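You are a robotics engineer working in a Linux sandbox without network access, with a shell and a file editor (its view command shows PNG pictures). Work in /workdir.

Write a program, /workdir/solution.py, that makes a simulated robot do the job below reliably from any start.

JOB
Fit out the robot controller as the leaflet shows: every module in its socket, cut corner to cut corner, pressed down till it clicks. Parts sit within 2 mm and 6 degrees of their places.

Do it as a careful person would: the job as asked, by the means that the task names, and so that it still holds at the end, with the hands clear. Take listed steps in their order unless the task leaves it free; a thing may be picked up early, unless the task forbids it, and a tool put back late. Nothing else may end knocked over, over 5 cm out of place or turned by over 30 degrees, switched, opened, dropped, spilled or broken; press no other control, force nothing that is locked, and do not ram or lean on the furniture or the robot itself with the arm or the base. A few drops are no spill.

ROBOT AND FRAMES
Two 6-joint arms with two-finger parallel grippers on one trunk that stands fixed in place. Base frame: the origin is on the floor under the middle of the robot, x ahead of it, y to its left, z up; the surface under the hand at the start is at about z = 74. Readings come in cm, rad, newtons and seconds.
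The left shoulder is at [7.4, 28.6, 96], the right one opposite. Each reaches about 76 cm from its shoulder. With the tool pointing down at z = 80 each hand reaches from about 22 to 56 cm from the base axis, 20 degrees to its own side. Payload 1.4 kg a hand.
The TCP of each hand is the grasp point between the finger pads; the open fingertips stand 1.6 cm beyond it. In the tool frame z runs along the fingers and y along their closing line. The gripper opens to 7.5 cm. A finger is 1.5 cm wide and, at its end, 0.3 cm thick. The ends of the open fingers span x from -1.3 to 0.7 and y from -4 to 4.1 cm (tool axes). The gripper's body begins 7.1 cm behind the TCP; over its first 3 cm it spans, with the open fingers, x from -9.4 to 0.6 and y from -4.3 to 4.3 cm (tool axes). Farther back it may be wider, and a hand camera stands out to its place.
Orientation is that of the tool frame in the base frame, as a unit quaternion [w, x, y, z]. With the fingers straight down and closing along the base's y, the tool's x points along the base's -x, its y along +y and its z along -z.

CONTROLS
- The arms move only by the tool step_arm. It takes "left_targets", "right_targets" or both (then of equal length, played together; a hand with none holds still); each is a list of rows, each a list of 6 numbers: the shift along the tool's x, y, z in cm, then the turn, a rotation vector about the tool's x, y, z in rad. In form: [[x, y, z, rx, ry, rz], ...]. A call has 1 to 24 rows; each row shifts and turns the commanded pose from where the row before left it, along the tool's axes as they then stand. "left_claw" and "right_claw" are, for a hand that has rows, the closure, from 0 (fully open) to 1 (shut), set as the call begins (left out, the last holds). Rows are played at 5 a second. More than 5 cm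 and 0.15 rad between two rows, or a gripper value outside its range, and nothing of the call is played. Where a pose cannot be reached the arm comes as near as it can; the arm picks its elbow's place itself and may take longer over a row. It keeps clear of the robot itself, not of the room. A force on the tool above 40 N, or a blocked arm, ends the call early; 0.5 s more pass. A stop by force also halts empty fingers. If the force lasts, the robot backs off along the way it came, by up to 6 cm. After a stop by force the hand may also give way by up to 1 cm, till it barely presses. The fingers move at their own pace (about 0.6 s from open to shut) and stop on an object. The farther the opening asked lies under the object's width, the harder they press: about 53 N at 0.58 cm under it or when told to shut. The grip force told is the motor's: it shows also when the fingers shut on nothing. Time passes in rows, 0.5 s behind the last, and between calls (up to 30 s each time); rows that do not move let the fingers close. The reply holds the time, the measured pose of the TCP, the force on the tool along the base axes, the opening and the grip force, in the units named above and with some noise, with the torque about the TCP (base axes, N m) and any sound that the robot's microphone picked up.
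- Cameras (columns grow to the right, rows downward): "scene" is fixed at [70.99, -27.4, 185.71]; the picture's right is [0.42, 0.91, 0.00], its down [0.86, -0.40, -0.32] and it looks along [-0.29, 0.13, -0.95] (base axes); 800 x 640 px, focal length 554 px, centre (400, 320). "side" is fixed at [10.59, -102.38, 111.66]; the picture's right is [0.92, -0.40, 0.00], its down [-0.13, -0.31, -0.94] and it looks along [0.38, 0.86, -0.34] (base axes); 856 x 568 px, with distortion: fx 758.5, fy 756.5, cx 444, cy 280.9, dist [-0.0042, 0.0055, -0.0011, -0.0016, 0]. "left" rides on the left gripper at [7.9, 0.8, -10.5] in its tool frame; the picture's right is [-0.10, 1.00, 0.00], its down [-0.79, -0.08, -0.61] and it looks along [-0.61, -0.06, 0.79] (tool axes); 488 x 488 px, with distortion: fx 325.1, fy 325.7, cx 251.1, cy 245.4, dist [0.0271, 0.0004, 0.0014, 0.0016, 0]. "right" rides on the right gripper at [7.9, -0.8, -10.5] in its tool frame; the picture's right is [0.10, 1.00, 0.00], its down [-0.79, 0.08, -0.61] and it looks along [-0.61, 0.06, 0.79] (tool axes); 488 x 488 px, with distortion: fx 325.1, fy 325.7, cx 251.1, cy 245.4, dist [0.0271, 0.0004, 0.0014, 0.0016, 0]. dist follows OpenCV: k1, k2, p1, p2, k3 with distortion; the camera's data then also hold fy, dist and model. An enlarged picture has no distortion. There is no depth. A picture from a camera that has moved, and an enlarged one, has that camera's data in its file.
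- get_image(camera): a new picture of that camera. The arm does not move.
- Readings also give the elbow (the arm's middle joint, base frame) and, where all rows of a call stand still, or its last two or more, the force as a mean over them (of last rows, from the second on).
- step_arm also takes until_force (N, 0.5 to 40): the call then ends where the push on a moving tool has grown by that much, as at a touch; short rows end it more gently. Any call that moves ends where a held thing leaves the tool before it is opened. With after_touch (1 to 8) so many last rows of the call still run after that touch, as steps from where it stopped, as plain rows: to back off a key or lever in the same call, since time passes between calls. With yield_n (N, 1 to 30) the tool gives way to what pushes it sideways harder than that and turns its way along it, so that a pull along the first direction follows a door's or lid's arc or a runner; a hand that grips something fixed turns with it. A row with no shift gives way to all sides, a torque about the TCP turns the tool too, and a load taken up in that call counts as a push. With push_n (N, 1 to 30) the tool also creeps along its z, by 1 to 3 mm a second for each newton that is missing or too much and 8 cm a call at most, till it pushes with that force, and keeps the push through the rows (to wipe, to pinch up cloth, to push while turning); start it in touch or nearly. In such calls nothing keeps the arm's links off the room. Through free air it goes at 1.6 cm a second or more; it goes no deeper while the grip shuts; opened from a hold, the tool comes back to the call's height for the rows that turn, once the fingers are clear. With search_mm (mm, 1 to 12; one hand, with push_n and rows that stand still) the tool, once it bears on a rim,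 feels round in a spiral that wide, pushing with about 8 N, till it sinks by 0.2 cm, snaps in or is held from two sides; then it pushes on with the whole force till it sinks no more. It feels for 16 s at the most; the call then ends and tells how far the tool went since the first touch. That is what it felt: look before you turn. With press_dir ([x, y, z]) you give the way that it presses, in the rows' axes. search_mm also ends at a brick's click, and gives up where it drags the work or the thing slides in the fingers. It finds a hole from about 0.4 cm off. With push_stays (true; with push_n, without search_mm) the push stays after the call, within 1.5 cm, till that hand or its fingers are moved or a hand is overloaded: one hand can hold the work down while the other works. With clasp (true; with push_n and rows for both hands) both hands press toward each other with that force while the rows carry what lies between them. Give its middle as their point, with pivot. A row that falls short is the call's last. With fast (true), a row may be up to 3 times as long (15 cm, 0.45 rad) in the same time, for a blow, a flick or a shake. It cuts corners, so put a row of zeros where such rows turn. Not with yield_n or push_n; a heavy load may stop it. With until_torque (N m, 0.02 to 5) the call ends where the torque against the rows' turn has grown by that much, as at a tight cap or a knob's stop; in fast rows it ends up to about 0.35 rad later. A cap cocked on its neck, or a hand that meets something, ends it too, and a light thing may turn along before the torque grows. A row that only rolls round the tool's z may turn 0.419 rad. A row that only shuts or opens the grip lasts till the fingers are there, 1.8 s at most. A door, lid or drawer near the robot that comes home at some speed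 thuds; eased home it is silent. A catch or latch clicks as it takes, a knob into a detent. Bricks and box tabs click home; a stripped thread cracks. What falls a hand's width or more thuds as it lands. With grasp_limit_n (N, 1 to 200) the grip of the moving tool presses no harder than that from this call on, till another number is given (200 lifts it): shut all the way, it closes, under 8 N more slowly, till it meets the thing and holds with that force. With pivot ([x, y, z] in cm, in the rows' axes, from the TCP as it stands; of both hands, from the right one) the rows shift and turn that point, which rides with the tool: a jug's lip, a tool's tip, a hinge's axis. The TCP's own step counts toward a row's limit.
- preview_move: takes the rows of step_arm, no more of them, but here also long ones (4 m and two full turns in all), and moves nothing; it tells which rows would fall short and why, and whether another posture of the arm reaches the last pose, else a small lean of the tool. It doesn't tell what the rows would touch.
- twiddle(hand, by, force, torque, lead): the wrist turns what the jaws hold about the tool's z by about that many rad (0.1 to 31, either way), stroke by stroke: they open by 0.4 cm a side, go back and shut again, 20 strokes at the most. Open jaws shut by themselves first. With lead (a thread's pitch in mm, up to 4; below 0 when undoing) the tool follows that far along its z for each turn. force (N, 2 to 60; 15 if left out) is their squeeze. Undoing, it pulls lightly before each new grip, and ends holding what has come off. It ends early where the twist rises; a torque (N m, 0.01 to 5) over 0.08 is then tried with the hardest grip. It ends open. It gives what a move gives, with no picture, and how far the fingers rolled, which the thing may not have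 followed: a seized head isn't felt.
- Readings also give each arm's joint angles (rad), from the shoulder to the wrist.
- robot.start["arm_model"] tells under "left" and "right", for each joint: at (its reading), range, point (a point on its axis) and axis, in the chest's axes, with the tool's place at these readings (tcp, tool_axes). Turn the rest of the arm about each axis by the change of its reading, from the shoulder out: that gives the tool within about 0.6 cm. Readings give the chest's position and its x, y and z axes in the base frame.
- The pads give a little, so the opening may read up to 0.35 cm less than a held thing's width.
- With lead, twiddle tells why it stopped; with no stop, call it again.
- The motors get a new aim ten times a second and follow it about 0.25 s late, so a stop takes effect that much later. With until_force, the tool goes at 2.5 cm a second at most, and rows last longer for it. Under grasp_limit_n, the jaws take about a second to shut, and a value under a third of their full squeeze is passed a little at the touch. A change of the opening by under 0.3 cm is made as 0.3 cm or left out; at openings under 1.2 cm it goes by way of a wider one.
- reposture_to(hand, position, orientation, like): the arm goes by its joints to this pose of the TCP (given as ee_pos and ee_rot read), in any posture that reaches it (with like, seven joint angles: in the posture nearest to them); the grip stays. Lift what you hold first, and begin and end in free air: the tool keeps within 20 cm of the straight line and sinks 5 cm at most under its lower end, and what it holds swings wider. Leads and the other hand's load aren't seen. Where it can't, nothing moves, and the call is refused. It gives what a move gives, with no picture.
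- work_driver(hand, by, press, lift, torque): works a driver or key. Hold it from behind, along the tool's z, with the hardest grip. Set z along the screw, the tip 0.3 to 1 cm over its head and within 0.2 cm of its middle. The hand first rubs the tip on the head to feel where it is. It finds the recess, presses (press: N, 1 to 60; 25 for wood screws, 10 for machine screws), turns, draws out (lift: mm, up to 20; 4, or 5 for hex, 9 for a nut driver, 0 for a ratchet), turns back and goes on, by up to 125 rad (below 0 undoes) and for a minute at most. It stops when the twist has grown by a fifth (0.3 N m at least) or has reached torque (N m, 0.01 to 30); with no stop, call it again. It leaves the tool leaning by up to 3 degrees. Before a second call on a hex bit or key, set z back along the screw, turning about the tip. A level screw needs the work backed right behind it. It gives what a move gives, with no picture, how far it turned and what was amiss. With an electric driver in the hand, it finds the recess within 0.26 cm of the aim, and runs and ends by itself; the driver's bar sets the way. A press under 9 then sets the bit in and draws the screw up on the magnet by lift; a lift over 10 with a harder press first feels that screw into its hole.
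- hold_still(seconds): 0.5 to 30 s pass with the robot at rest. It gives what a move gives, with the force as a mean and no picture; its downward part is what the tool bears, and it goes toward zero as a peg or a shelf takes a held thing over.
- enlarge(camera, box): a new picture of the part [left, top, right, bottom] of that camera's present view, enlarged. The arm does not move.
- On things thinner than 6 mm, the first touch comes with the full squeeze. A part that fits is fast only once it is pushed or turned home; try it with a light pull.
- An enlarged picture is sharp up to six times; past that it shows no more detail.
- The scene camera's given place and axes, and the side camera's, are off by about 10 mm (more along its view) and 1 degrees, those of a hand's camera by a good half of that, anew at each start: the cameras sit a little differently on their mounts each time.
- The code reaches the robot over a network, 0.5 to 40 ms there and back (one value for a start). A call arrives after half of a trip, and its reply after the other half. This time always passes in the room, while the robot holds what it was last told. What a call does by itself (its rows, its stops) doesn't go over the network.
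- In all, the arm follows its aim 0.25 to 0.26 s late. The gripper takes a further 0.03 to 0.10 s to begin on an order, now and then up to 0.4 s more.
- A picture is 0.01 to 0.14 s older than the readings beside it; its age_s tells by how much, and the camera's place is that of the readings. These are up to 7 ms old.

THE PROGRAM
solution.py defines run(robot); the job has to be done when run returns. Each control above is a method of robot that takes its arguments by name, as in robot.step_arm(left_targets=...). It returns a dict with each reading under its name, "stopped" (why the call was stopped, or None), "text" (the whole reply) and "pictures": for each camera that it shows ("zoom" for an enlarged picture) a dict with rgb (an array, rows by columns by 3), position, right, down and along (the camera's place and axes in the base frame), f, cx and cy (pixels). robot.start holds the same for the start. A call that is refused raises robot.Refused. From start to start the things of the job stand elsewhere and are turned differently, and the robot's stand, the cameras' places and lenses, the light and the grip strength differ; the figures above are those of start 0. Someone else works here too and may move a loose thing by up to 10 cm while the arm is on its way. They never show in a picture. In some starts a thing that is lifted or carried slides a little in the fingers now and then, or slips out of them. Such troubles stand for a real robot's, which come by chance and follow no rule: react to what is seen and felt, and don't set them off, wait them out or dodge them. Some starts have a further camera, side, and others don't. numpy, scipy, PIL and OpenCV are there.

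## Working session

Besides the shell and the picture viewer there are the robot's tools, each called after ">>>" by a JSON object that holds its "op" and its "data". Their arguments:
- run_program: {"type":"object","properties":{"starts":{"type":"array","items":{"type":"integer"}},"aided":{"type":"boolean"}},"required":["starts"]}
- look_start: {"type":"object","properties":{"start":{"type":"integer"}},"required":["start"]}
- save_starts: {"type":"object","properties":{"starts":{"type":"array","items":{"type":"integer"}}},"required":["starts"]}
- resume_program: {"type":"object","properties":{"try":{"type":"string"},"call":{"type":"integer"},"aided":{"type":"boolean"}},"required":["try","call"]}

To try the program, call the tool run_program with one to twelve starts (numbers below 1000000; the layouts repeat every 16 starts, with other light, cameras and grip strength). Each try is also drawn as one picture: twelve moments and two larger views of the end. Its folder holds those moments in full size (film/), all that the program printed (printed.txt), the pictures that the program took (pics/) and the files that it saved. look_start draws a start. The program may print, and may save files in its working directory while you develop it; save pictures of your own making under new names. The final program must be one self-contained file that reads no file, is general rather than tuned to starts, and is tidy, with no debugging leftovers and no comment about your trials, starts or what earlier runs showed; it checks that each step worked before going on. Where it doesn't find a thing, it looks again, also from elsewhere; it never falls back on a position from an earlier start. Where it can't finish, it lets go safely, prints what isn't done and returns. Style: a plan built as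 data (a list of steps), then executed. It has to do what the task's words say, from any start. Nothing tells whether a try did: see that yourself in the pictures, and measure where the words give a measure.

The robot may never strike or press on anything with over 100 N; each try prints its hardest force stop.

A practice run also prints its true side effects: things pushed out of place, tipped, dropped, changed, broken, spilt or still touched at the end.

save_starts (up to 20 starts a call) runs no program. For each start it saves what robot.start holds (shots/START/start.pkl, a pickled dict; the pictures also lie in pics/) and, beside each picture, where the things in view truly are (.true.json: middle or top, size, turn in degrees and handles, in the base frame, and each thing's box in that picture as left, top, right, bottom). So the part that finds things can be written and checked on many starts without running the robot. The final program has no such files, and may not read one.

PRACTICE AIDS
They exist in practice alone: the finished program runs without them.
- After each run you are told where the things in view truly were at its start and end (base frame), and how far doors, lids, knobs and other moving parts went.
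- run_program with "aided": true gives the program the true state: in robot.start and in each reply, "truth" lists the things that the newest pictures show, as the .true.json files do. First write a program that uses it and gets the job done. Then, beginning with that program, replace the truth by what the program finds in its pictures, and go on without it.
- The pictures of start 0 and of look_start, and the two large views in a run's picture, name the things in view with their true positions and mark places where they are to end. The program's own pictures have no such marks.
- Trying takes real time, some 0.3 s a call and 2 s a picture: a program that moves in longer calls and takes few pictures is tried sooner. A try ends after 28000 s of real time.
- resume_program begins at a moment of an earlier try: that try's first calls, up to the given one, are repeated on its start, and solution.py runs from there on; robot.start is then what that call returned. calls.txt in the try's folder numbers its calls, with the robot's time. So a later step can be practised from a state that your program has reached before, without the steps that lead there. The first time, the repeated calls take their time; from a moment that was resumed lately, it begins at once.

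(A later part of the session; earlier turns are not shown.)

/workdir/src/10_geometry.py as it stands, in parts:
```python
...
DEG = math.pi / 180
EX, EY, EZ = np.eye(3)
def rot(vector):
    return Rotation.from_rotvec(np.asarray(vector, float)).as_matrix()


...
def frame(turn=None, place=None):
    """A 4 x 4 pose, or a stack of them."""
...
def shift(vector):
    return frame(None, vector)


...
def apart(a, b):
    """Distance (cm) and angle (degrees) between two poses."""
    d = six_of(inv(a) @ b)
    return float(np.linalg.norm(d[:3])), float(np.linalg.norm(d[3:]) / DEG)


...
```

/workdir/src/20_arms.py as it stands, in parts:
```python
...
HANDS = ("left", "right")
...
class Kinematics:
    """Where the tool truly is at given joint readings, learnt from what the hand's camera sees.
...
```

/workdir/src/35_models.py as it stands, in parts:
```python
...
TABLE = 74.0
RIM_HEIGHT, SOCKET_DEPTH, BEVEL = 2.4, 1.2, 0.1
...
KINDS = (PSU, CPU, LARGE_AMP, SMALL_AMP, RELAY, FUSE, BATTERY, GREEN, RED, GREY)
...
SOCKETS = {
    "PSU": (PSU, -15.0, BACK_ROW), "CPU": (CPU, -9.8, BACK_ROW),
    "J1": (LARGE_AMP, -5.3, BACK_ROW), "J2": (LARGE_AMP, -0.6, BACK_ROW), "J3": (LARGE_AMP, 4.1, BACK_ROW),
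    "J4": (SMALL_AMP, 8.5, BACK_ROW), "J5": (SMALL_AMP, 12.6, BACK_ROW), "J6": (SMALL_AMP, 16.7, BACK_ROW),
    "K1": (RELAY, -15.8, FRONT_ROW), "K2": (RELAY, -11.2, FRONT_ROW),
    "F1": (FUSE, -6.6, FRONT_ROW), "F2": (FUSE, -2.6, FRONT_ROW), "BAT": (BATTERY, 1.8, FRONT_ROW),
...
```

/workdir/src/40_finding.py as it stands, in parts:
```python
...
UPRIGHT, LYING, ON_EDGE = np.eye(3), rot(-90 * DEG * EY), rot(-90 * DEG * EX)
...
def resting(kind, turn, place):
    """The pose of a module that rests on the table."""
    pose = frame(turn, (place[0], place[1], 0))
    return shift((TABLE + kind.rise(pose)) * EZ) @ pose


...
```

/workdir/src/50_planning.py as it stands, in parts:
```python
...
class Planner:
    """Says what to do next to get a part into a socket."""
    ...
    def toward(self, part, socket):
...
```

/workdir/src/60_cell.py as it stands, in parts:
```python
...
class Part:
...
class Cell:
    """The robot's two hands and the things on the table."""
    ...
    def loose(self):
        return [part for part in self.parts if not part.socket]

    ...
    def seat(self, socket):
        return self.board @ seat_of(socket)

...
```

```bash
cd /workdir; cat src/60_cell.py dev/hooks.py dev/build.py dev/t_survey.py dev/lib.py dev/mont.py dev/layouts.py
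```

```text
# ---------------------------------------------------------------- what is known of the workplace


@dataclass(eq=False)
class Part:
    kind: Kind
    pose: np.ndarray
    socket: str = ""


def zoom_box(view, point, half):
    """The part of a picture that shows half cm around a point."""
    seen = apply(inv(view.pose), point)
    span = view.size / view.size.min() * np.clip(view.f * half / seen[2], view.size.min() / 12, view.size.min() / 2)
    middle = np.clip(view.pixels(seen), span, view.size - span)
    return [int(round(edge)) for edge in (*(middle - span), *(middle + span))]


class Cell:
    """The robot's two hands and the things on the table."""

    RESTS = (((6, 52, 101), 90), ((22, 50, 108), 50), ((-4, 50, 104), 108))

    def __init__(self, robot):
        self.robot = robot
        self.hands = {name: Hand(robot, name) for name in HANDS}
        self.parts, self.board, self.leaflet, self.table = [], None, None, None
        self.levelling, self.robot_place, self.overview, self.table_colour = np.eye(4), np.eye(4), None, None

    def fixtures(self):
        things = [(solid, self.robot_place) for solid in ROBOT_SOLIDS]
        if self.board is None:
            return things + [(box((18, -80, TABLE), (64, 80, TABLE + 9)), np.eye(4)),
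                             (box((64, -80, TABLE), (95, 80, TABLE + 28)), np.eye(4))]
        return things + [(solid, self.board) for solid in BOARD_SOLIDS] + [(LEAFLET.solid, self.leaflet)]

    def things(self, *without):
        return self.fixtures() + [(part.kind.body, part.pose) for part in self.parts if part not in without]

    def relief(self, *without):
        return Relief(self.things(*without))

    def loose(self):
        return [part for part in self.parts if not part.socket]

    def empty(self):
        return [name for name in SOCKETS if all(part.socket != name for part in self.parts)]

    def seat(self, socket):
        return self.board @ seat_of(socket)

    def on_table(self, points, margin=5.0):
        rim = self.table[:, :2].astype(np.float32)
        return np.array([cv2.pointPolygonTest(rim, (x, y), True) > margin for x, y in points[:, :2]], bool)

    def screens(self, *without):
        """What may hide a thing from a camera."""
        return [(solid, pose, 0.1) for solid, pose in self.things(*without)]

    def rest(self, hand, which=0):
        """Bring a hand out of the other's way and out of the scene camera's."""
        (x, y, z), bearing = self.RESTS[which]
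        side = SIDE[hand.name]
        goal = hand.kinematics.tool(inverse(hand.name, tool_pose((x, y * side, z), bearing * side)))
        if apart(hand.tool, goal)[0] > 2:
            hand.travel(goal, self.relief(), None if hand.load else WIDEST)

    def look_over(self):
        picture = self.robot.get_image(camera="scene")["pictures"]["scene"]
        self.overview = View(picture, self.levelling @ camera_pose(picture))
        self.table_colour = table_colour(self.overview)

    def look_at(self, point, half):
        picture = self.robot.enlarge(camera="scene", box=zoom_box(self.overview, point, half))["pictures"]["zoom"]
        return View(picture, self.overview.pose)

    def find_fixtures(self):
        """Find the board, level the scene camera on it, and find the leaflet and the table's edges."""
        self.look_over()
        for guess in board_guesses(self.overview, self.table_colour):
            turned = [guess @ frame(rot(yaw * DEG * EZ), z * EZ) for yaw in np.arange(-6, 7, 1.5) for z in (-2, 0, 2)]
            view = self.look_at(guess[:3, 3], 21)
            fit = find_board([view], turned, 60, (3, 3, 3, 0.03, 0.03, 0.1))
            if fit.support < 0.35:
                continue
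            views = [view] + [self.look_at(apply(fit.pose, x * EX), 11) for x in (-9, 9)]
            fit = fit_edges(views, BOARD, fit.pose, (3, 3, 3, 0.05, 0.05, 0.1), (6, 4, 3, 2, 2))
            if fit.support > 0.45:
                yaw = math.atan2(fit.pose[1, 0], fit.pose[0, 0])
                board = frame(rot(yaw * EZ), (*fit.pose[:2, 3], TABLE + RIM_HEIGHT))
                self.levelling = board @ inv(fit.pose) @ self.levelling
                self.overview.pose = board @ inv(fit.pose) @ self.overview.pose
                leaflet = find_leaflet(self.overview, self.table_colour, board)
                if leaflet is None:
                    raise Trouble("the leaflet is not found")
                self.board, self.leaflet, self.table = board, leaflet, find_table(self.overview, self.table_colour)
                return
        raise Trouble("the board is not found")

    def missing(self):
        wanted = [kind for kind, _, _ in SOCKETS.values()]
        for part in self.parts:
            wanted.remove(part.kind)
        return wanted

    def search(self, view, table, closer):
        """Look for the missing modules in a view; closer(point, half) gives a nearer view of a place."""
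        for colour in dict.fromkeys(kind.colour for kind in self.missing()):
            wanted = [kind for kind in self.missing() if kind.colour == colour]
            unexplained = np.zeros(view.rgb.shape[:2], np.uint8)
            cv2.fillConvexPoly(unexplained, np.int32(view.project(self.table)), 1)
            for solid, pose in self.things():
                blot(unexplained, view, solid, pose, 0.4)
            fitting = likeness(view, table, colour) * unexplained
            pixels = view.f / (view.pose[2, 3] - TABLE)
            finds, chosen = [], []
            for _ in range(len(wanted) + 8):
                patch = peak(fitting, pixels, max(kind.size[1] for kind in wanted))
                if patch is None:
                    break
                point = view.on_level(patch, TABLE + 2)
                near = closer(point, 7.5)
                near.blockers += self.screens()
                options = {kind: recognise(near, table, kind, point, 3)[0] for kind in dict.fromkeys(wanted)}
                kind, (score, pose) = max(options.items(), key=lambda option: option[1][0])
                cv2.circle(fitting, np.int32(patch), int(1.5 * pixels), 0, -1)
                if score > 0.5 and all(apart(pose, other)[0] > 1.3 for _, other in finds):
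                    finds.append((options, pose))
                    blot(fitting, view, kind.body, pose, 0.5)
                    scores = np.array([[options[kind][0] for kind in wanted] for options, _ in finds])
                    chosen = [(wanted[k], *finds[i][0][wanted[k]]) for i, k in zip(*linear_sum_assignment(-scores))]
                    if sum(score > 0.65 for _, score, _ in chosen) == len(wanted):
                        break
            self.parts += [Part(kind, pose) for kind, score, pose in chosen if score > 0.5]

    def survey(self):
        """With the arms out of the way, find every module whose place is not known."""
        for which in range(len(self.RESTS)):
            for hand in self.hands.values():
                self.rest(hand, which)
            if self.board is None:
                try:
                    self.find_fixtures()
                except Trouble:
                    continue
            else:
                self.look_over()
            self.search(self.overview, self.table_colour, self.look_at)
            if not self.missing():
                break
        if self.board is None:
            raise Trouble("the board and its leaflet are not found")

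    def outlooks(self, hand, count):
        """Tool poses, as unlike as may be, from which the hand's camera sees much of the board."""
        side, poses = SIDE[hand.name], []
        for along, tilt, lean, roll, far in itertools.product((-9, 0, 9), (-10, 5, 20, 32), (-25, 0, 25),
                                                              (-80, -40, 0, 40, 80), (23, 31)):
            target = apply(self.board, np.array([along, -2, 0]))
            out = target - SHOULDER[hand.name]
            turn = tool_pose(None, math.atan2(out[1], out[0]) / DEG, tilt, lean, roll)
            sight = turn[:3, :3] @ unit(np.array([-0.36, 0, 0.93]))
            if sight[2] < -0.6:
                poses.append(shift(target - far * sight - turn[:3, :3] @ hand.mount[:3, 3]) @ turn)
        poses, relief = np.array(poses), self.relief()
        joints = hand.kinematics.joints(poses)
        fine = ((strain(joints) < 1) & (relief.room(Relief.LINKS, apply(poses, hand.outline(WIDEST))) > 0)
                & (relief.arm_room(hand.name, joints) > 1) & (poses[:, 1, 3] * side > -15))
        poses, joints = poses[fine], joints[fine] * (2, 1, 1, 1, 1, 0.4)
        picks = [int(np.argmin(np.linalg.norm(joints - np.median(joints, 0), axis=1)))]
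        while len(picks) < count:
            picks.append(int(np.linalg.norm(joints[:, None] - joints[picks], axis=2).min(1).argmax()))
        tour = picks[:1]
        while len(tour) < len(set(picks)):
            tour.append(min(set(picks) - set(tour), key=lambda i: np.abs(joints[i] - joints[tour[-1]]).max()))
        return poses[tour]

    def calibrate(self, hand):
        """Learn where the hand's camera sits, and what the arm's readings mean, from views of the board."""
        relief, shots = self.relief(), []
        for pose in self.outlooks(hand, 10):
            hand.travel(shift(1.5 * EZ) @ pose, relief, WIDEST)
            hand.slide(-1.5 * EZ)
            hand.play([hand.aim])
            view = hand.picture()
            view.pose, view.blockers = hand.told_mount, []
            shots.append((hand.read, view))
        fingers = find_fingers([view for _, view in shots[:4]], hand.opening)
        if fingers.support < 0.5:
            raise Trouble(f"the {hand.name} camera does not show the fingers as expected")
        hand.mount, now = inv(fingers.pose) @ hand.told_mount, hand.read
        for _ in range(2):
            failed = []
            for hand.read, view in shots:
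                hand.pose_view(view).blockers += self.screens()[len(self.fixtures()):]
                swing = (2 if hand.kinematics.sightings else 4) * DEG
                guesses = [hand.tool @ frame(rot(np.multiply(turn, swing)), z * EZ) @ inv(hand.tool) @ self.board
                           for turn in itertools.product((-1, 0, 1), repeat=3) for z in (-1.5, 0, 1.5)]
                fit = find_board([view], guesses, 70, (2, 2, 2, 0.1, 0.1, 0.1))
                if fit.support > 0.55:
                    hand.learn(self.board, fit)
                else:
                    failed.append((hand.read, view))
            shots = failed
        hand.read = now
        if len(hand.kinematics.sightings) < 5:
            raise Trouble(f"the {hand.name} camera does not make out the board")
        self.rest(hand)
        offsets = [tool[:3, 3] - forward(each.name, joints)[:3, 3]
                   for each in self.hands.values() for joints, tool, _ in each.kinematics.sightings]
        self.robot_place = shift(np.mean(offsets, 0) * (1, 1, 0))
import pickle,time,sys,os,traceback,functools
from PIL import Image
np.set_printoptions(precision=2,suppress=True,linewidth=200)
LOG=open('log.txt','w');REC=[];STATE={'clock':0,'n':0}
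def log(*a): print(f"[{STATE['n']} {STATE['clock']:.0f}]",*a,file=LOG,flush=True)
class Tap:
    def __init__(s,r): s.r=r;s.start=r.start;s.Refused=r.Refused;pickle.dump(r.start,open('start.pkl','wb'));s.f=open('rec.pkl','wb')
    def __getattr__(s,name):
        def call(**kw):
            r=getattr(s.r,name)(**kw);STATE['n']+=1;STATE['clock']=r.get('clock',STATE['clock']);STATE['last']=r
            e={k:v for k,v in r.items() if k!='pictures'}
            e['pictures']={c:{k:v for k,v in p.items() if k!='rgb'} for c,p in r.get('pictures',{}).items()}
            pickle.dump((name,kw,e),s.f);s.f.flush()
            if r.get('stopped'): log('STOPPED',r['stopped'])
            for line in r['text'].split('\n'):
                if not line.startswith(('left','right','clock','chest','taken')): log('TEXT',line[:200])
            return r
        return call
def draw(view,items,name,scale=1):
    im=cv2.resize(view.rgb,None,fx=scale,fy=scale,interpolation=cv2.INTER_CUBIC).copy()
    for (model,pose),col in zip(items,itertools.cycle([(255,0,255),(0,255,255),(255,128,0)])):
        m=model.marks(apply(inv(pose),view.pose[:3,3]),view.f);m=m[view.open_to(apply(pose,m.points))]
        for u,v in view.project(apply(pose,m.points)): cv2.circle(im,(int(((u+.5)*scale-.5)*8),int(((v+.5)*scale-.5)*8)),6,col,-1,cv2.LINE_AA,3)
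    os.makedirs('dbg',exist_ok=True);Image.fromarray(im).save(f"dbg/{STATE['n']:04d}_{name}.jpg",quality=88)
def after(owner,name):
    def deco(f):
        old=owner[name] if isinstance(owner,dict) else getattr(owner,name)
        @functools.wraps(old)
        def new(*a,**k):
            t=time.process_time();r=old(*a,**k);STATE['dt']=time.process_time()-t;f(r,*a,**k);return r
        if isinstance(owner,dict): owner[name]=new
        else: setattr(owner,name,new)
    return deco
G=globals()
def brief(p):
    a=np.argmax(np.abs(p[2,:3]));b=(a+1)%3
    return f"({p[0,3]:.1f},{p[1,3]:.1f},{p[2,3]:.2f}) {'-+'[int(p[2,a]>0)]}{'xyz'[a]}up/{math.acos(min(1,abs(p[2,a])))/DEG:.0f} yaw{math.atan2(p[1,b],p[0,b])/DEG:.0f}"
@after(G,'recognise')
def _(r,view,table,kind,point,reach,*a): log('  rec',kind.name,point[:2],[(round(float(s),2),brief(p)) for s,p in r[:2] if p is not None],round(STATE['dt'],1))
@after(G,'find_board')
def _(r,views,*a): log('  board',round(r.support,2),r.count,brief(r.pose))
@after(G,'find_fingers')
def _(r,*a): log('  fingers',round(r.support,2),six_of(r.pose))
@after(Cell,'survey')
def _(r,c,*a):
    log('survey missing',[k.name for k in c.missing()],'leaflet',brief(c.leaflet))
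    draw(c.overview,[(LEAFLET,c.leaflet)]+[(p.kind,p.pose) for p in c.parts],'survey',1.5)
@after(Hand,'learn')
def _(r,h,board,fit): log('  learn',h.name,np.array(apart(h.tool,h.kinematics.sightings[-1][1])))
import glob,sys
s=''.join(open(f).read()+'\n' for f in sorted(glob.glob('/workdir/src/*.py'))).rstrip()+'\n'
if len(sys.argv)>1: s+='\nexec(open("/workdir/dev/hooks.py").read())\n'+''.join(open(f'/workdir/dev/{f}').read() for f in sys.argv[1:] if f!='dev')
open('/workdir/solution.py','w').write(s)
def run(robot):
    try:
        c=Cell(Tap(robot));c.survey()
        for h in c.hands.values(): c.calibrate(h);log(h.kinematics.errors[:3],h.kinematics.errors[12:18]/DEG)
        pickle.dump(dict(board=c.board,leaflet=c.leaflet,table=c.table,parts=[(p.kind.name,p.pose) for p in c.parts],robot=c.robot_place,errors={n:h.kinematics.errors for n,h in c.hands.items()},truth=robot.start.get('truth')),open('cell.pkl','wb'))
        print('missing',[k.name for k in c.missing()])
    except Exception: traceback.print_exc(file=LOG);print(traceback.format_exc()[-600:])
import glob,pickle,json,os,sys,time
for _f in sorted(glob.glob('/workdir/src/*.py')):
    exec(compile(open(_f).read(),_f,'exec'))
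np.set_printoptions(precision=3,suppress=True,linewidth=170)
from mont import mont,Image
def overlay(view,items,scale=1):
    im=cv2.resize(view.rgb,None,fx=scale,fy=scale,interpolation=cv2.INTER_CUBIC).copy()
    for (model,pose),col in zip(items,itertools.cycle([(255,0,255),(0,255,255),(255,128,0)])):
        m=visible_marks(view,model,pose)
        for u,v in view.project(apply(pose,m.points)):
            cv2.circle(im,(int(((u+.5)*scale-.5)*8),int(((v+.5)*scale-.5)*8)),8,col,-1,cv2.LINE_AA,3)
    return Image.fromarray(im)
import sys,pickle
from PIL import Image
def mont(ims,out,cols=3,scale=1):
    w=max(i.size[0] for i in ims);h=max(i.size[1] for i in ims)
    W=Image.new('RGB',(w*min(cols,len(ims)),h*((len(ims)+cols-1)//cols)))
    for j,i in enumerate(ims): W.paste(i,((j%cols)*w,(j//cols)*h))
    if scale!=1: W=W.resize((int(W.size[0]*scale),int(W.size[1]*scale)),Image.LANCZOS)
    W.save(out)
if __name__=='__main__':
    mont([Image.open(f) for f in sys.argv[3:]],'/workdir/v/a.png',int(sys.argv[1]),float(sys.argv[2]))
from lib import *
K={k.name:k for k in KINDS};OUT={};ims=[]
for st in range(16):
    d=pickle.load(open(f'/workdir/shots/{st}/start.pkl','rb'));v=View(d['pictures']['scene']);tb=table_colour(v)
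    T={}
    for c in d['pictures']:
        for t in json.load(open(f'/workdir/shots/{st}/pics/000_{c}.true.json'))['things']: T[tuple(t['centre'])]=t
    b=board_guesses(v,tb)[0];l=find_leaflet(v,tb,b);ims.append(overlay(v,[(LEAFLET,l)]))
    im=np.array(ims[-1]);cv2.polylines(im,[np.int32(silhouette(v,BOARD_SOLIDS[0],b)),np.int32(v.project(find_table(v,tb)))],True,(255,255,0),2);ims[-1]=Image.fromarray(im)
    print(st,len(T),b[:2,3],round(np.arctan2(b[1,0],b[0,0])/DEG),l[:2,3],round(np.arctan2(l[1,0],l[0,0])/DEG))
    OUT[st]=dict(board=b,leaflet=l,table=find_table(v,tb),things=list(T.values()))
pickle.dump(OUT,open('layouts.pkl','wb'));mont(ims,'/workdir/v/a.png',4,.45)
```

View /workdir/start0/pics/000_scene.png

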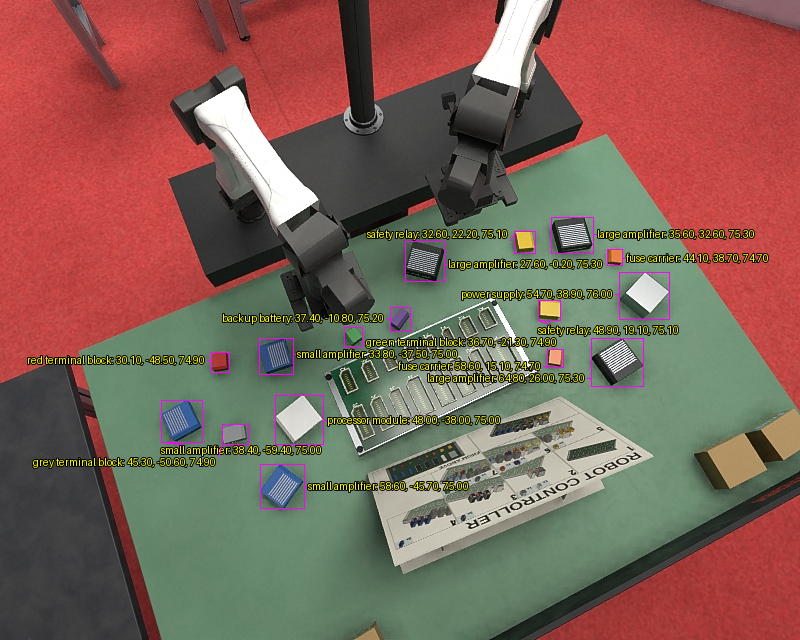

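```bash
cd /workdir/dev; python -c "
from lib import *
L=pickle.load(open('layouts.pkl','rb'))
for t in L[1]['things']: print(t)
for s in L: print(s,len(L[s]['things']),L[s]['board'][:2,3])
"; ls ../runs ../runs/007*; cat ../runs/007*/log.txt | tail -30
```

```text
{'name': 'power supply', 'centre': [64.4, 39.8, 76.0], 'size': [4.0, 7.2, 6.4], 'yaw': -159.0, 'tilt': 90, 'foot_top_z': [74.0, 78.0], 'box': [172, 318, 239, 377]}
{'name': 'processor module', 'centre': [41.5, -28.4, 75.0], 'size': [2.0, 7.2, 6.4], 'yaw': 33.0, 'tilt': 90, 'foot_top_z': [74.0, 76.0], 'box': [501, 200, 546, 224]}
{'name': 'large amplifier', 'centre': [58.8, 30.6, 75.3], 'size': [2.6, 7.2, 7.0], 'yaw': -28.0, 'tilt': 90, 'foot_top_z': [74.0, 76.6], 'box': [243, 304, 315, 354]}
{'name': 'small amplifier', 'centre': [41.7, -45.8, 75.0], 'size': [2.0, 6.0, 5.6], 'yaw': -119.0, 'tilt': 90, 'foot_top_z': [74.0, 76.0], 'box': [530, 175, 565, 196]}
{'name': 'large amplifier', 'centre': [38.0, 21.5, 77.5], 'size': [2.6, 7.2, 7.0], 'yaw': 45.0, 'tilt': 0, 'foot_top_z': [74.0, 81.0], 'box': [420, 283, 453, 351]}
{'name': 'small amplifier', 'centre': [26.6, -27.9, 75.0], 'size': [2.0, 6.0, 5.6], 'yaw': 115.0, 'tilt': 90, 'foot_top_z': [74.0, 76.0], 'box': [575, 214, 614, 236]}
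{'name': 'large amplifier', 'centre': [47.4, 31.4, 75.3], 'size': [2.6, 7.2, 7.0], 'yaw': 113.0, 'tilt': 90, 'foot_top_z': [74.0, 76.6], 'box': [315, 327, 374, 375]}
{'name': 'small amplifier', 'centre': [62.2, -46.2, 75.0], 'size': [2.0, 6.0, 5.6], 'yaw': 44.0, 'tilt': 90, 'foot_top_z': [74.0, 76.0], 'box': [448, 165, 481, 183]}
{'name': 'safety relay', 'centre': [48.7, 46.4, 75.1], 'size': [2.2, 3.6, 4.2], 'yaw': -91.0, 'tilt': 90, 'foot_top_z': [74.0, 76.2], 'box': [246, 390, 292, 428]}
{'name': 'fuse carrier', 'centre': [27.2, 25.1, 74.7], 'size': [1.4, 2.8, 3.2], 'yaw': -120.0, 'tilt': 90, 'foot_top_z': [74.0, 75.4], 'box': [481, 351, 511, 376]}
{'name': 'safety relay', 'centre': [32.9, 2.5, 75.1], 'size': [2.2, 3.6, 4.2], 'yaw': -66.0, 'tilt': 90, 'foot_top_z': [74.0, 76.2], 'box': [497, 271, 528, 294]}
{'name': 'fuse carrier', 'centre': [35.9, 55.2, 74.7], 'size': [1.4, 2.8, 3.2], 'yaw': -59.0, 'tilt': 90, 'foot_top_z': [74.0, 75.4], 'box': [299, 474, 334, 508]}
{'name': 'backup battery', 'centre': [64.9, -31.8, 75.2], 'size': [2.4, 2.4, 4.0], 'yaw': -100.0, 'tilt': 90, 'foot_top_z': [74.0, 76.4], 'box': [418, 182, 438, 198]}
{'name': 'green terminal block', 'centre': [37.5, -5.9, 74.9], 'size': [1.8, 2.7, 3.0], 'yaw': 176.0, 'tilt': 90, 'foot_top_z': [74.0, 75.8], 'box': [495, 250, 512, 268]}
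{'name': 'red terminal block', 'centre': [64.4, -5.8, 74.9], 'size': [1.8, 3.4, 3.0], 'yaw': 25.0, 'tilt': 90, 'foot_top_z': [74.0, 75.8], 'box': [361, 226, 380, 242]}
{'name': 'grey terminal block', 'centre': [60.7, -20.2, 74.9], 'size': [1.8, 4.2, 3.0], 'yaw': 114.0, 'tilt': 90, 'foot_top_z': [74.0, 75.8], 'box': [412, 204, 433, 219]}
0 16 [ 50. -11.]
1 16 [44. 19.]
2 16 [59. -6.]
3 16 [ 49. -12.]
4 16 [41. 24.]
5 16 [50.  1.]
6 16 [54. -5.]
7 16 [52. -4.]
8 16 [51.  5.]
9 16 [51.  5.]
10 16 [49. -5.]
11 16 [57.  1.]
12 16 [54.  5.]
13 16 [ 53. -12.]
14 16 [50. -4.]
15 16 [51.  9.]
../runs:
002_start8
003_start8
004_start12
004_start3
004_start6
005_start8
006_start12
007_start16

../runs/007_start16:
calls.txt
cell.pkl
dbg
film
film.png
log.txt
pics
printed.txt
rec.pkl
solution.py
start.pkl
[67 80]   learn left [0.06 0.07]
[67 80]   board 0.79 717 (49.4,-8.5,76.38) +zup/0 yaw-90
[67 80]   learn left [0.11 0.15]
[67 80]   board 0.86 611 (49.2,-8.7,76.41) +zup/0 yaw-90
[67 80]   learn left [0.04 0.09]
[67 80]   board 0.89 641 (49.1,-8.8,76.43) +zup/0 yaw-90
[67 80]   learn left [0.12 0.1 ]
[69 98] [-0.13  1.19 -0.13] [ 0.87 -0.51  0.17  1.65  2.33 -3.93]
[112 159]   fingers 0.8 [-0.7   0.42 -0.16  0.    0.    0.  ]
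[112 159]   board 0.87 880 (50.6,-8.9,76.75) +zup/2 yaw-87
[112 159]   learn right [0.   0.01]
[112 159]   board 0.88 620 (49.4,-8.7,76.47) +zup/0 yaw-90
[112 159]   learn right [0.   0.01]
[112 159]   board 0.81 875 (49.2,-8.6,76.36) +zup/0 yaw-90
[112 159]   learn right [0.04 0.1 ]
[112 159]   board 0.82 692 (49.2,-8.9,76.18) +zup/0 yaw-90
[112 159]   learn right [0.02 0.06]
[112 159]   board 0.88 538 (49.4,-8.5,76.48) +zup/0 yaw-90
[112 159]   learn right [0.05 0.13]
[112 159]   board 0.77 773 (49.3,-8.8,76.51) +zup/0 yaw-90
[112 159]   learn right [0.07 0.08]
[112 159]   board 0.83 620 (49.3,-8.7,76.43) +zup/0 yaw-90
[112 159]   learn right [0.04 0.15]
[112 159]   board 0.78 769 (49.4,-8.7,76.36) +zup/0 yaw-91
[112 159]   learn right [0.07 0.15]
[112 159]   board 0.81 853 (49.3,-8.8,76.36) +zup/0 yaw-90
[112 159]   learn right [0.05 0.15]
[112 159]   board 0.83 767 (49.3,-8.7,76.39) +zup/0 yaw-91
[112 159]   learn right [0.04 0.21]
[113 173] [-0.43  1.48 -0.18] [0.03 0.14 0.01 1.83 1.06 2.95]
```

```bash
cd /workdir/dev; cat > p1.py <<'EOF'
from lib import *
import resource
L=pickle.load(open('layouts.pkl','rb'));K={k.name:k for k in KINDS}
class FakeHand:
    def __init__(s,name,rng):
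        s.name=name;s.kinematics=Kinematics(name);s.load=None
        s.kinematics.errors[12:18]=rng.normal(size=6)*np.array([.7,.5,.3,2.5,2,3])*DEG
        s.kinematics.errors[:2]=rng.normal(size=2)*.8
def brief(p):
    a=np.argmax(np.abs(p[2,:3]));b=(a+1)%3
    return f"({p[0,3]:.0f},{p[1,3]:.0f}){'-+'[int(p[2,a]>0)]}{'xyz'[a]}{math.atan2(p[1,b],p[0,b])/DEG:.0f}"
def make(st,seed):
    rng=np.random.default_rng(seed*100+st);l=L[st]
    c=Cell.__new__(Cell);c.hands={n:FakeHand(n,rng) for n in HANDS};c.robot_place=np.eye(4)
    xy={1:(51.5,5),4:(53,5)}.get(st,l['board'][:2,3])
    c.board=frame(rot(-90*DEG*EZ),(*xy,TABLE+RIM_HEIGHT));c.leaflet=l['leaflet'];c.table=l['table']
    c.parts=[Part(K[t['name']],resting(K[t['name']],rot(rng.uniform(0,6.3)*EZ)@(LYING if t['tilt'] else UPRIGHT),t['centre'])) for t in l['things']]
    return c
def gdesc(g):
    ax='xyz'[np.argmax(np.abs(g[:3,1]))]
    return ax+'%.0f'%(math.acos(-g[2,2])/DEG)
def do(c,a):
    if isinstance(a,Drag):
        a.part.pose=shift(a.vector)@a.part.pose;return f"drag{a.hand.name[0]}{np.linalg.norm(a.vector):.0f}"
    if a.socket: a.part.pose=c.seat(a.socket);a.part.socket=a.socket;return f"{a.hand.name[0]}{gdesc(a.grasp)}>HOME"
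    a.part.pose=a.place;return f"{a.hand.name[0]}{gdesc(a.grasp)}>{brief(a.place)}"
if __name__=='__main__':
  for st in map(int,sys.argv[2:]):
    c=make(st,int(sys.argv[1]));P=Planner(c);n=0;t0=time.time();fail=0
    for s,(kind,_,_) in SOCKETS.items():
        part=min((p for p in c.loose() if p.kind is kind),key=lambda p:apart(p.pose,c.seat(s))[0]);out=[brief(part.pose)];t=time.time()
        for k in range(8):
            a=P.toward(part,s)
            if a is None: out.append('NONE');break
            out.append(('' if a.part is part else '['+a.part.kind.name+']')+do(c,a));n+=1
            if part.socket: break
        if not part.socket: fail+=1;part.socket=s;part.pose=c.seat(s)
        if len(sys.argv)==3 or len(out)>4 or 'HOME' not in out[-1]: print(' ',s,*out,f'{time.time()-t:.1f}s')
    print(st,'moves',n,'fail',fail,f'{time.time()-t0:.0f}s',resource.getrusage(0).ru_maxrss//1024,'MB')
EOF
python p1.py 0 0
```

```text
  PSU (55,39)+x42 ly40>(38,15)+z-120 lx20>HOME 0.9s
  CPU (48,-38)+x-75 rz90>(23,-24)-y60 rx45>HOME 0.9s
  J1 (28,-0)+x-162 ry40>HOME 0.2s
  J2 (65,26)+x100 ly50>(26,-6)+z30 rx20>HOME 1.0s
  J3 (36,33)+x-28 ly60>(32,0)+z60 rx20>HOME 1.0s
  J4 (59,-46)+x135 ry40>HOME 0.2s
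  J5 (34,-38)+x-36 rz90>(53,-39)+x90 ry40>HOME 1.3s
  J6 (38,-59)+x-117 rz90>(53,-39)+x90 ry40>HOME 1.3s
  K1 (49,19)+x90 ly45>(35,6)+z-120 ly0>HOME 1.7s
  K2 (33,22)+x-48 ly55>(35,0)+z60 ly10>HOME 1.5s
  F1 (59,15)+x-132 ly110>(35,0)+x150 ly55>(35,-3)+z120 lx20>HOME 3.3s
  F2 (44,39)+x84 ly40>(35,3)+z60 rx10>HOME 1.6s
  BAT (37,-11)+x-23 rz90>(35,-12)+x30 ly40>(29,-9)+z60 ry10>HOME 3.6s
  X1 (37,-21)+x-35 rz90>(35,-6)+x120 ry40>(35,-27)+z-60 rx10>HOME 3.8s
  X2 (30,-48)+x-21 ry40>HOME 0.2s
  X3 (45,-51)+x-130 rz90>(47,-36)+x90 ry40>HOME 2.3s
0 moves 32 fail 0 25s 289 MB
```

```bash
cd /workdir/dev; (python p1.py 0 1 2 3 4 5 6 7 > /tmp/a.txt 2>&1 &  python p1.py 0 8 9 10 11 12 13 14 15 > /tmp/b.txt 2>&1; wait); cat /tmp/a.txt /tmp/b.txt
```

```text
1 moves 32 fail 0 25s 297 MB
2 moves 34 fail 0 24s 340 MB
3 moves 32 fail 0 18s 340 MB
4 moves 35 fail 0 30s 340 MB
5 moves 35 fail 0 27s 340 MB
  J1 (64,9)+x157 [fuse carrier]lz90>(38,0)+x120 [safety relay]ly40>(44,21)+z60 [fuse carrier]lz90>(47,27)-y180 [safety relay]ly0>(47,21)+z60 [safety relay]ly0>(47,21)+z60 [safety relay]ly0>(47,21)+z60 [safety relay]ly0>(47,21)+z60 [safety relay]ly0>(47,21)+z60 14.2s
6 moves 39 fail 1 36s 340 MB
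7 moves 33 fail 0 25s 340 MB
  J1 (64,23)+x-136 [safety relay]ly40>(38,30)+z60 [fuse carrier]ly40>(32,27)+z-120 [safety relay]lx10>(44,30)+z60 [safety relay]lx10>(44,30)+z60 [safety relay]lx10>(44,30)+z60 [safety relay]lx10>(44,30)+z60 [safety relay]lx10>(44,30)+z60 [safety relay]lx10>(44,30)+z60 12.3s
8 moves 41 fail 1 35s 313 MB
9 moves 34 fail 0 17s 313 MB
  K2 (62,-7)+x-83 [green terminal block]rz90>(47,-30)+x90 [green terminal block]ry40>(35,-15)+z-90 [green terminal block]ry0>(35,-12)+z-60 [green terminal block]ry0>(35,-12)+z-60 [green terminal block]ry0>(35,-12)+z-60 [green terminal block]ry0>(35,-12)+z-60 [green terminal block]ry0>(35,-12)+z-60 [green terminal block]ry0>(35,-12)+z-60 25.4s
10 moves 40 fail 1 47s 347 MB
  K2 (72,22)+x-142 dragl4 ly140>(35,3)+x-150 ry55>(41,18)+z-120 ly0>HOME 4.8s
11 moves 37 fail 0 31s 348 MB
12 moves 32 fail 0 21s 348 MB
13 moves 31 fail 0 21s 348 MB
14 moves 32 fail 0 21s 348 MB
15 moves 34 fail 0 27s 348 MB
```

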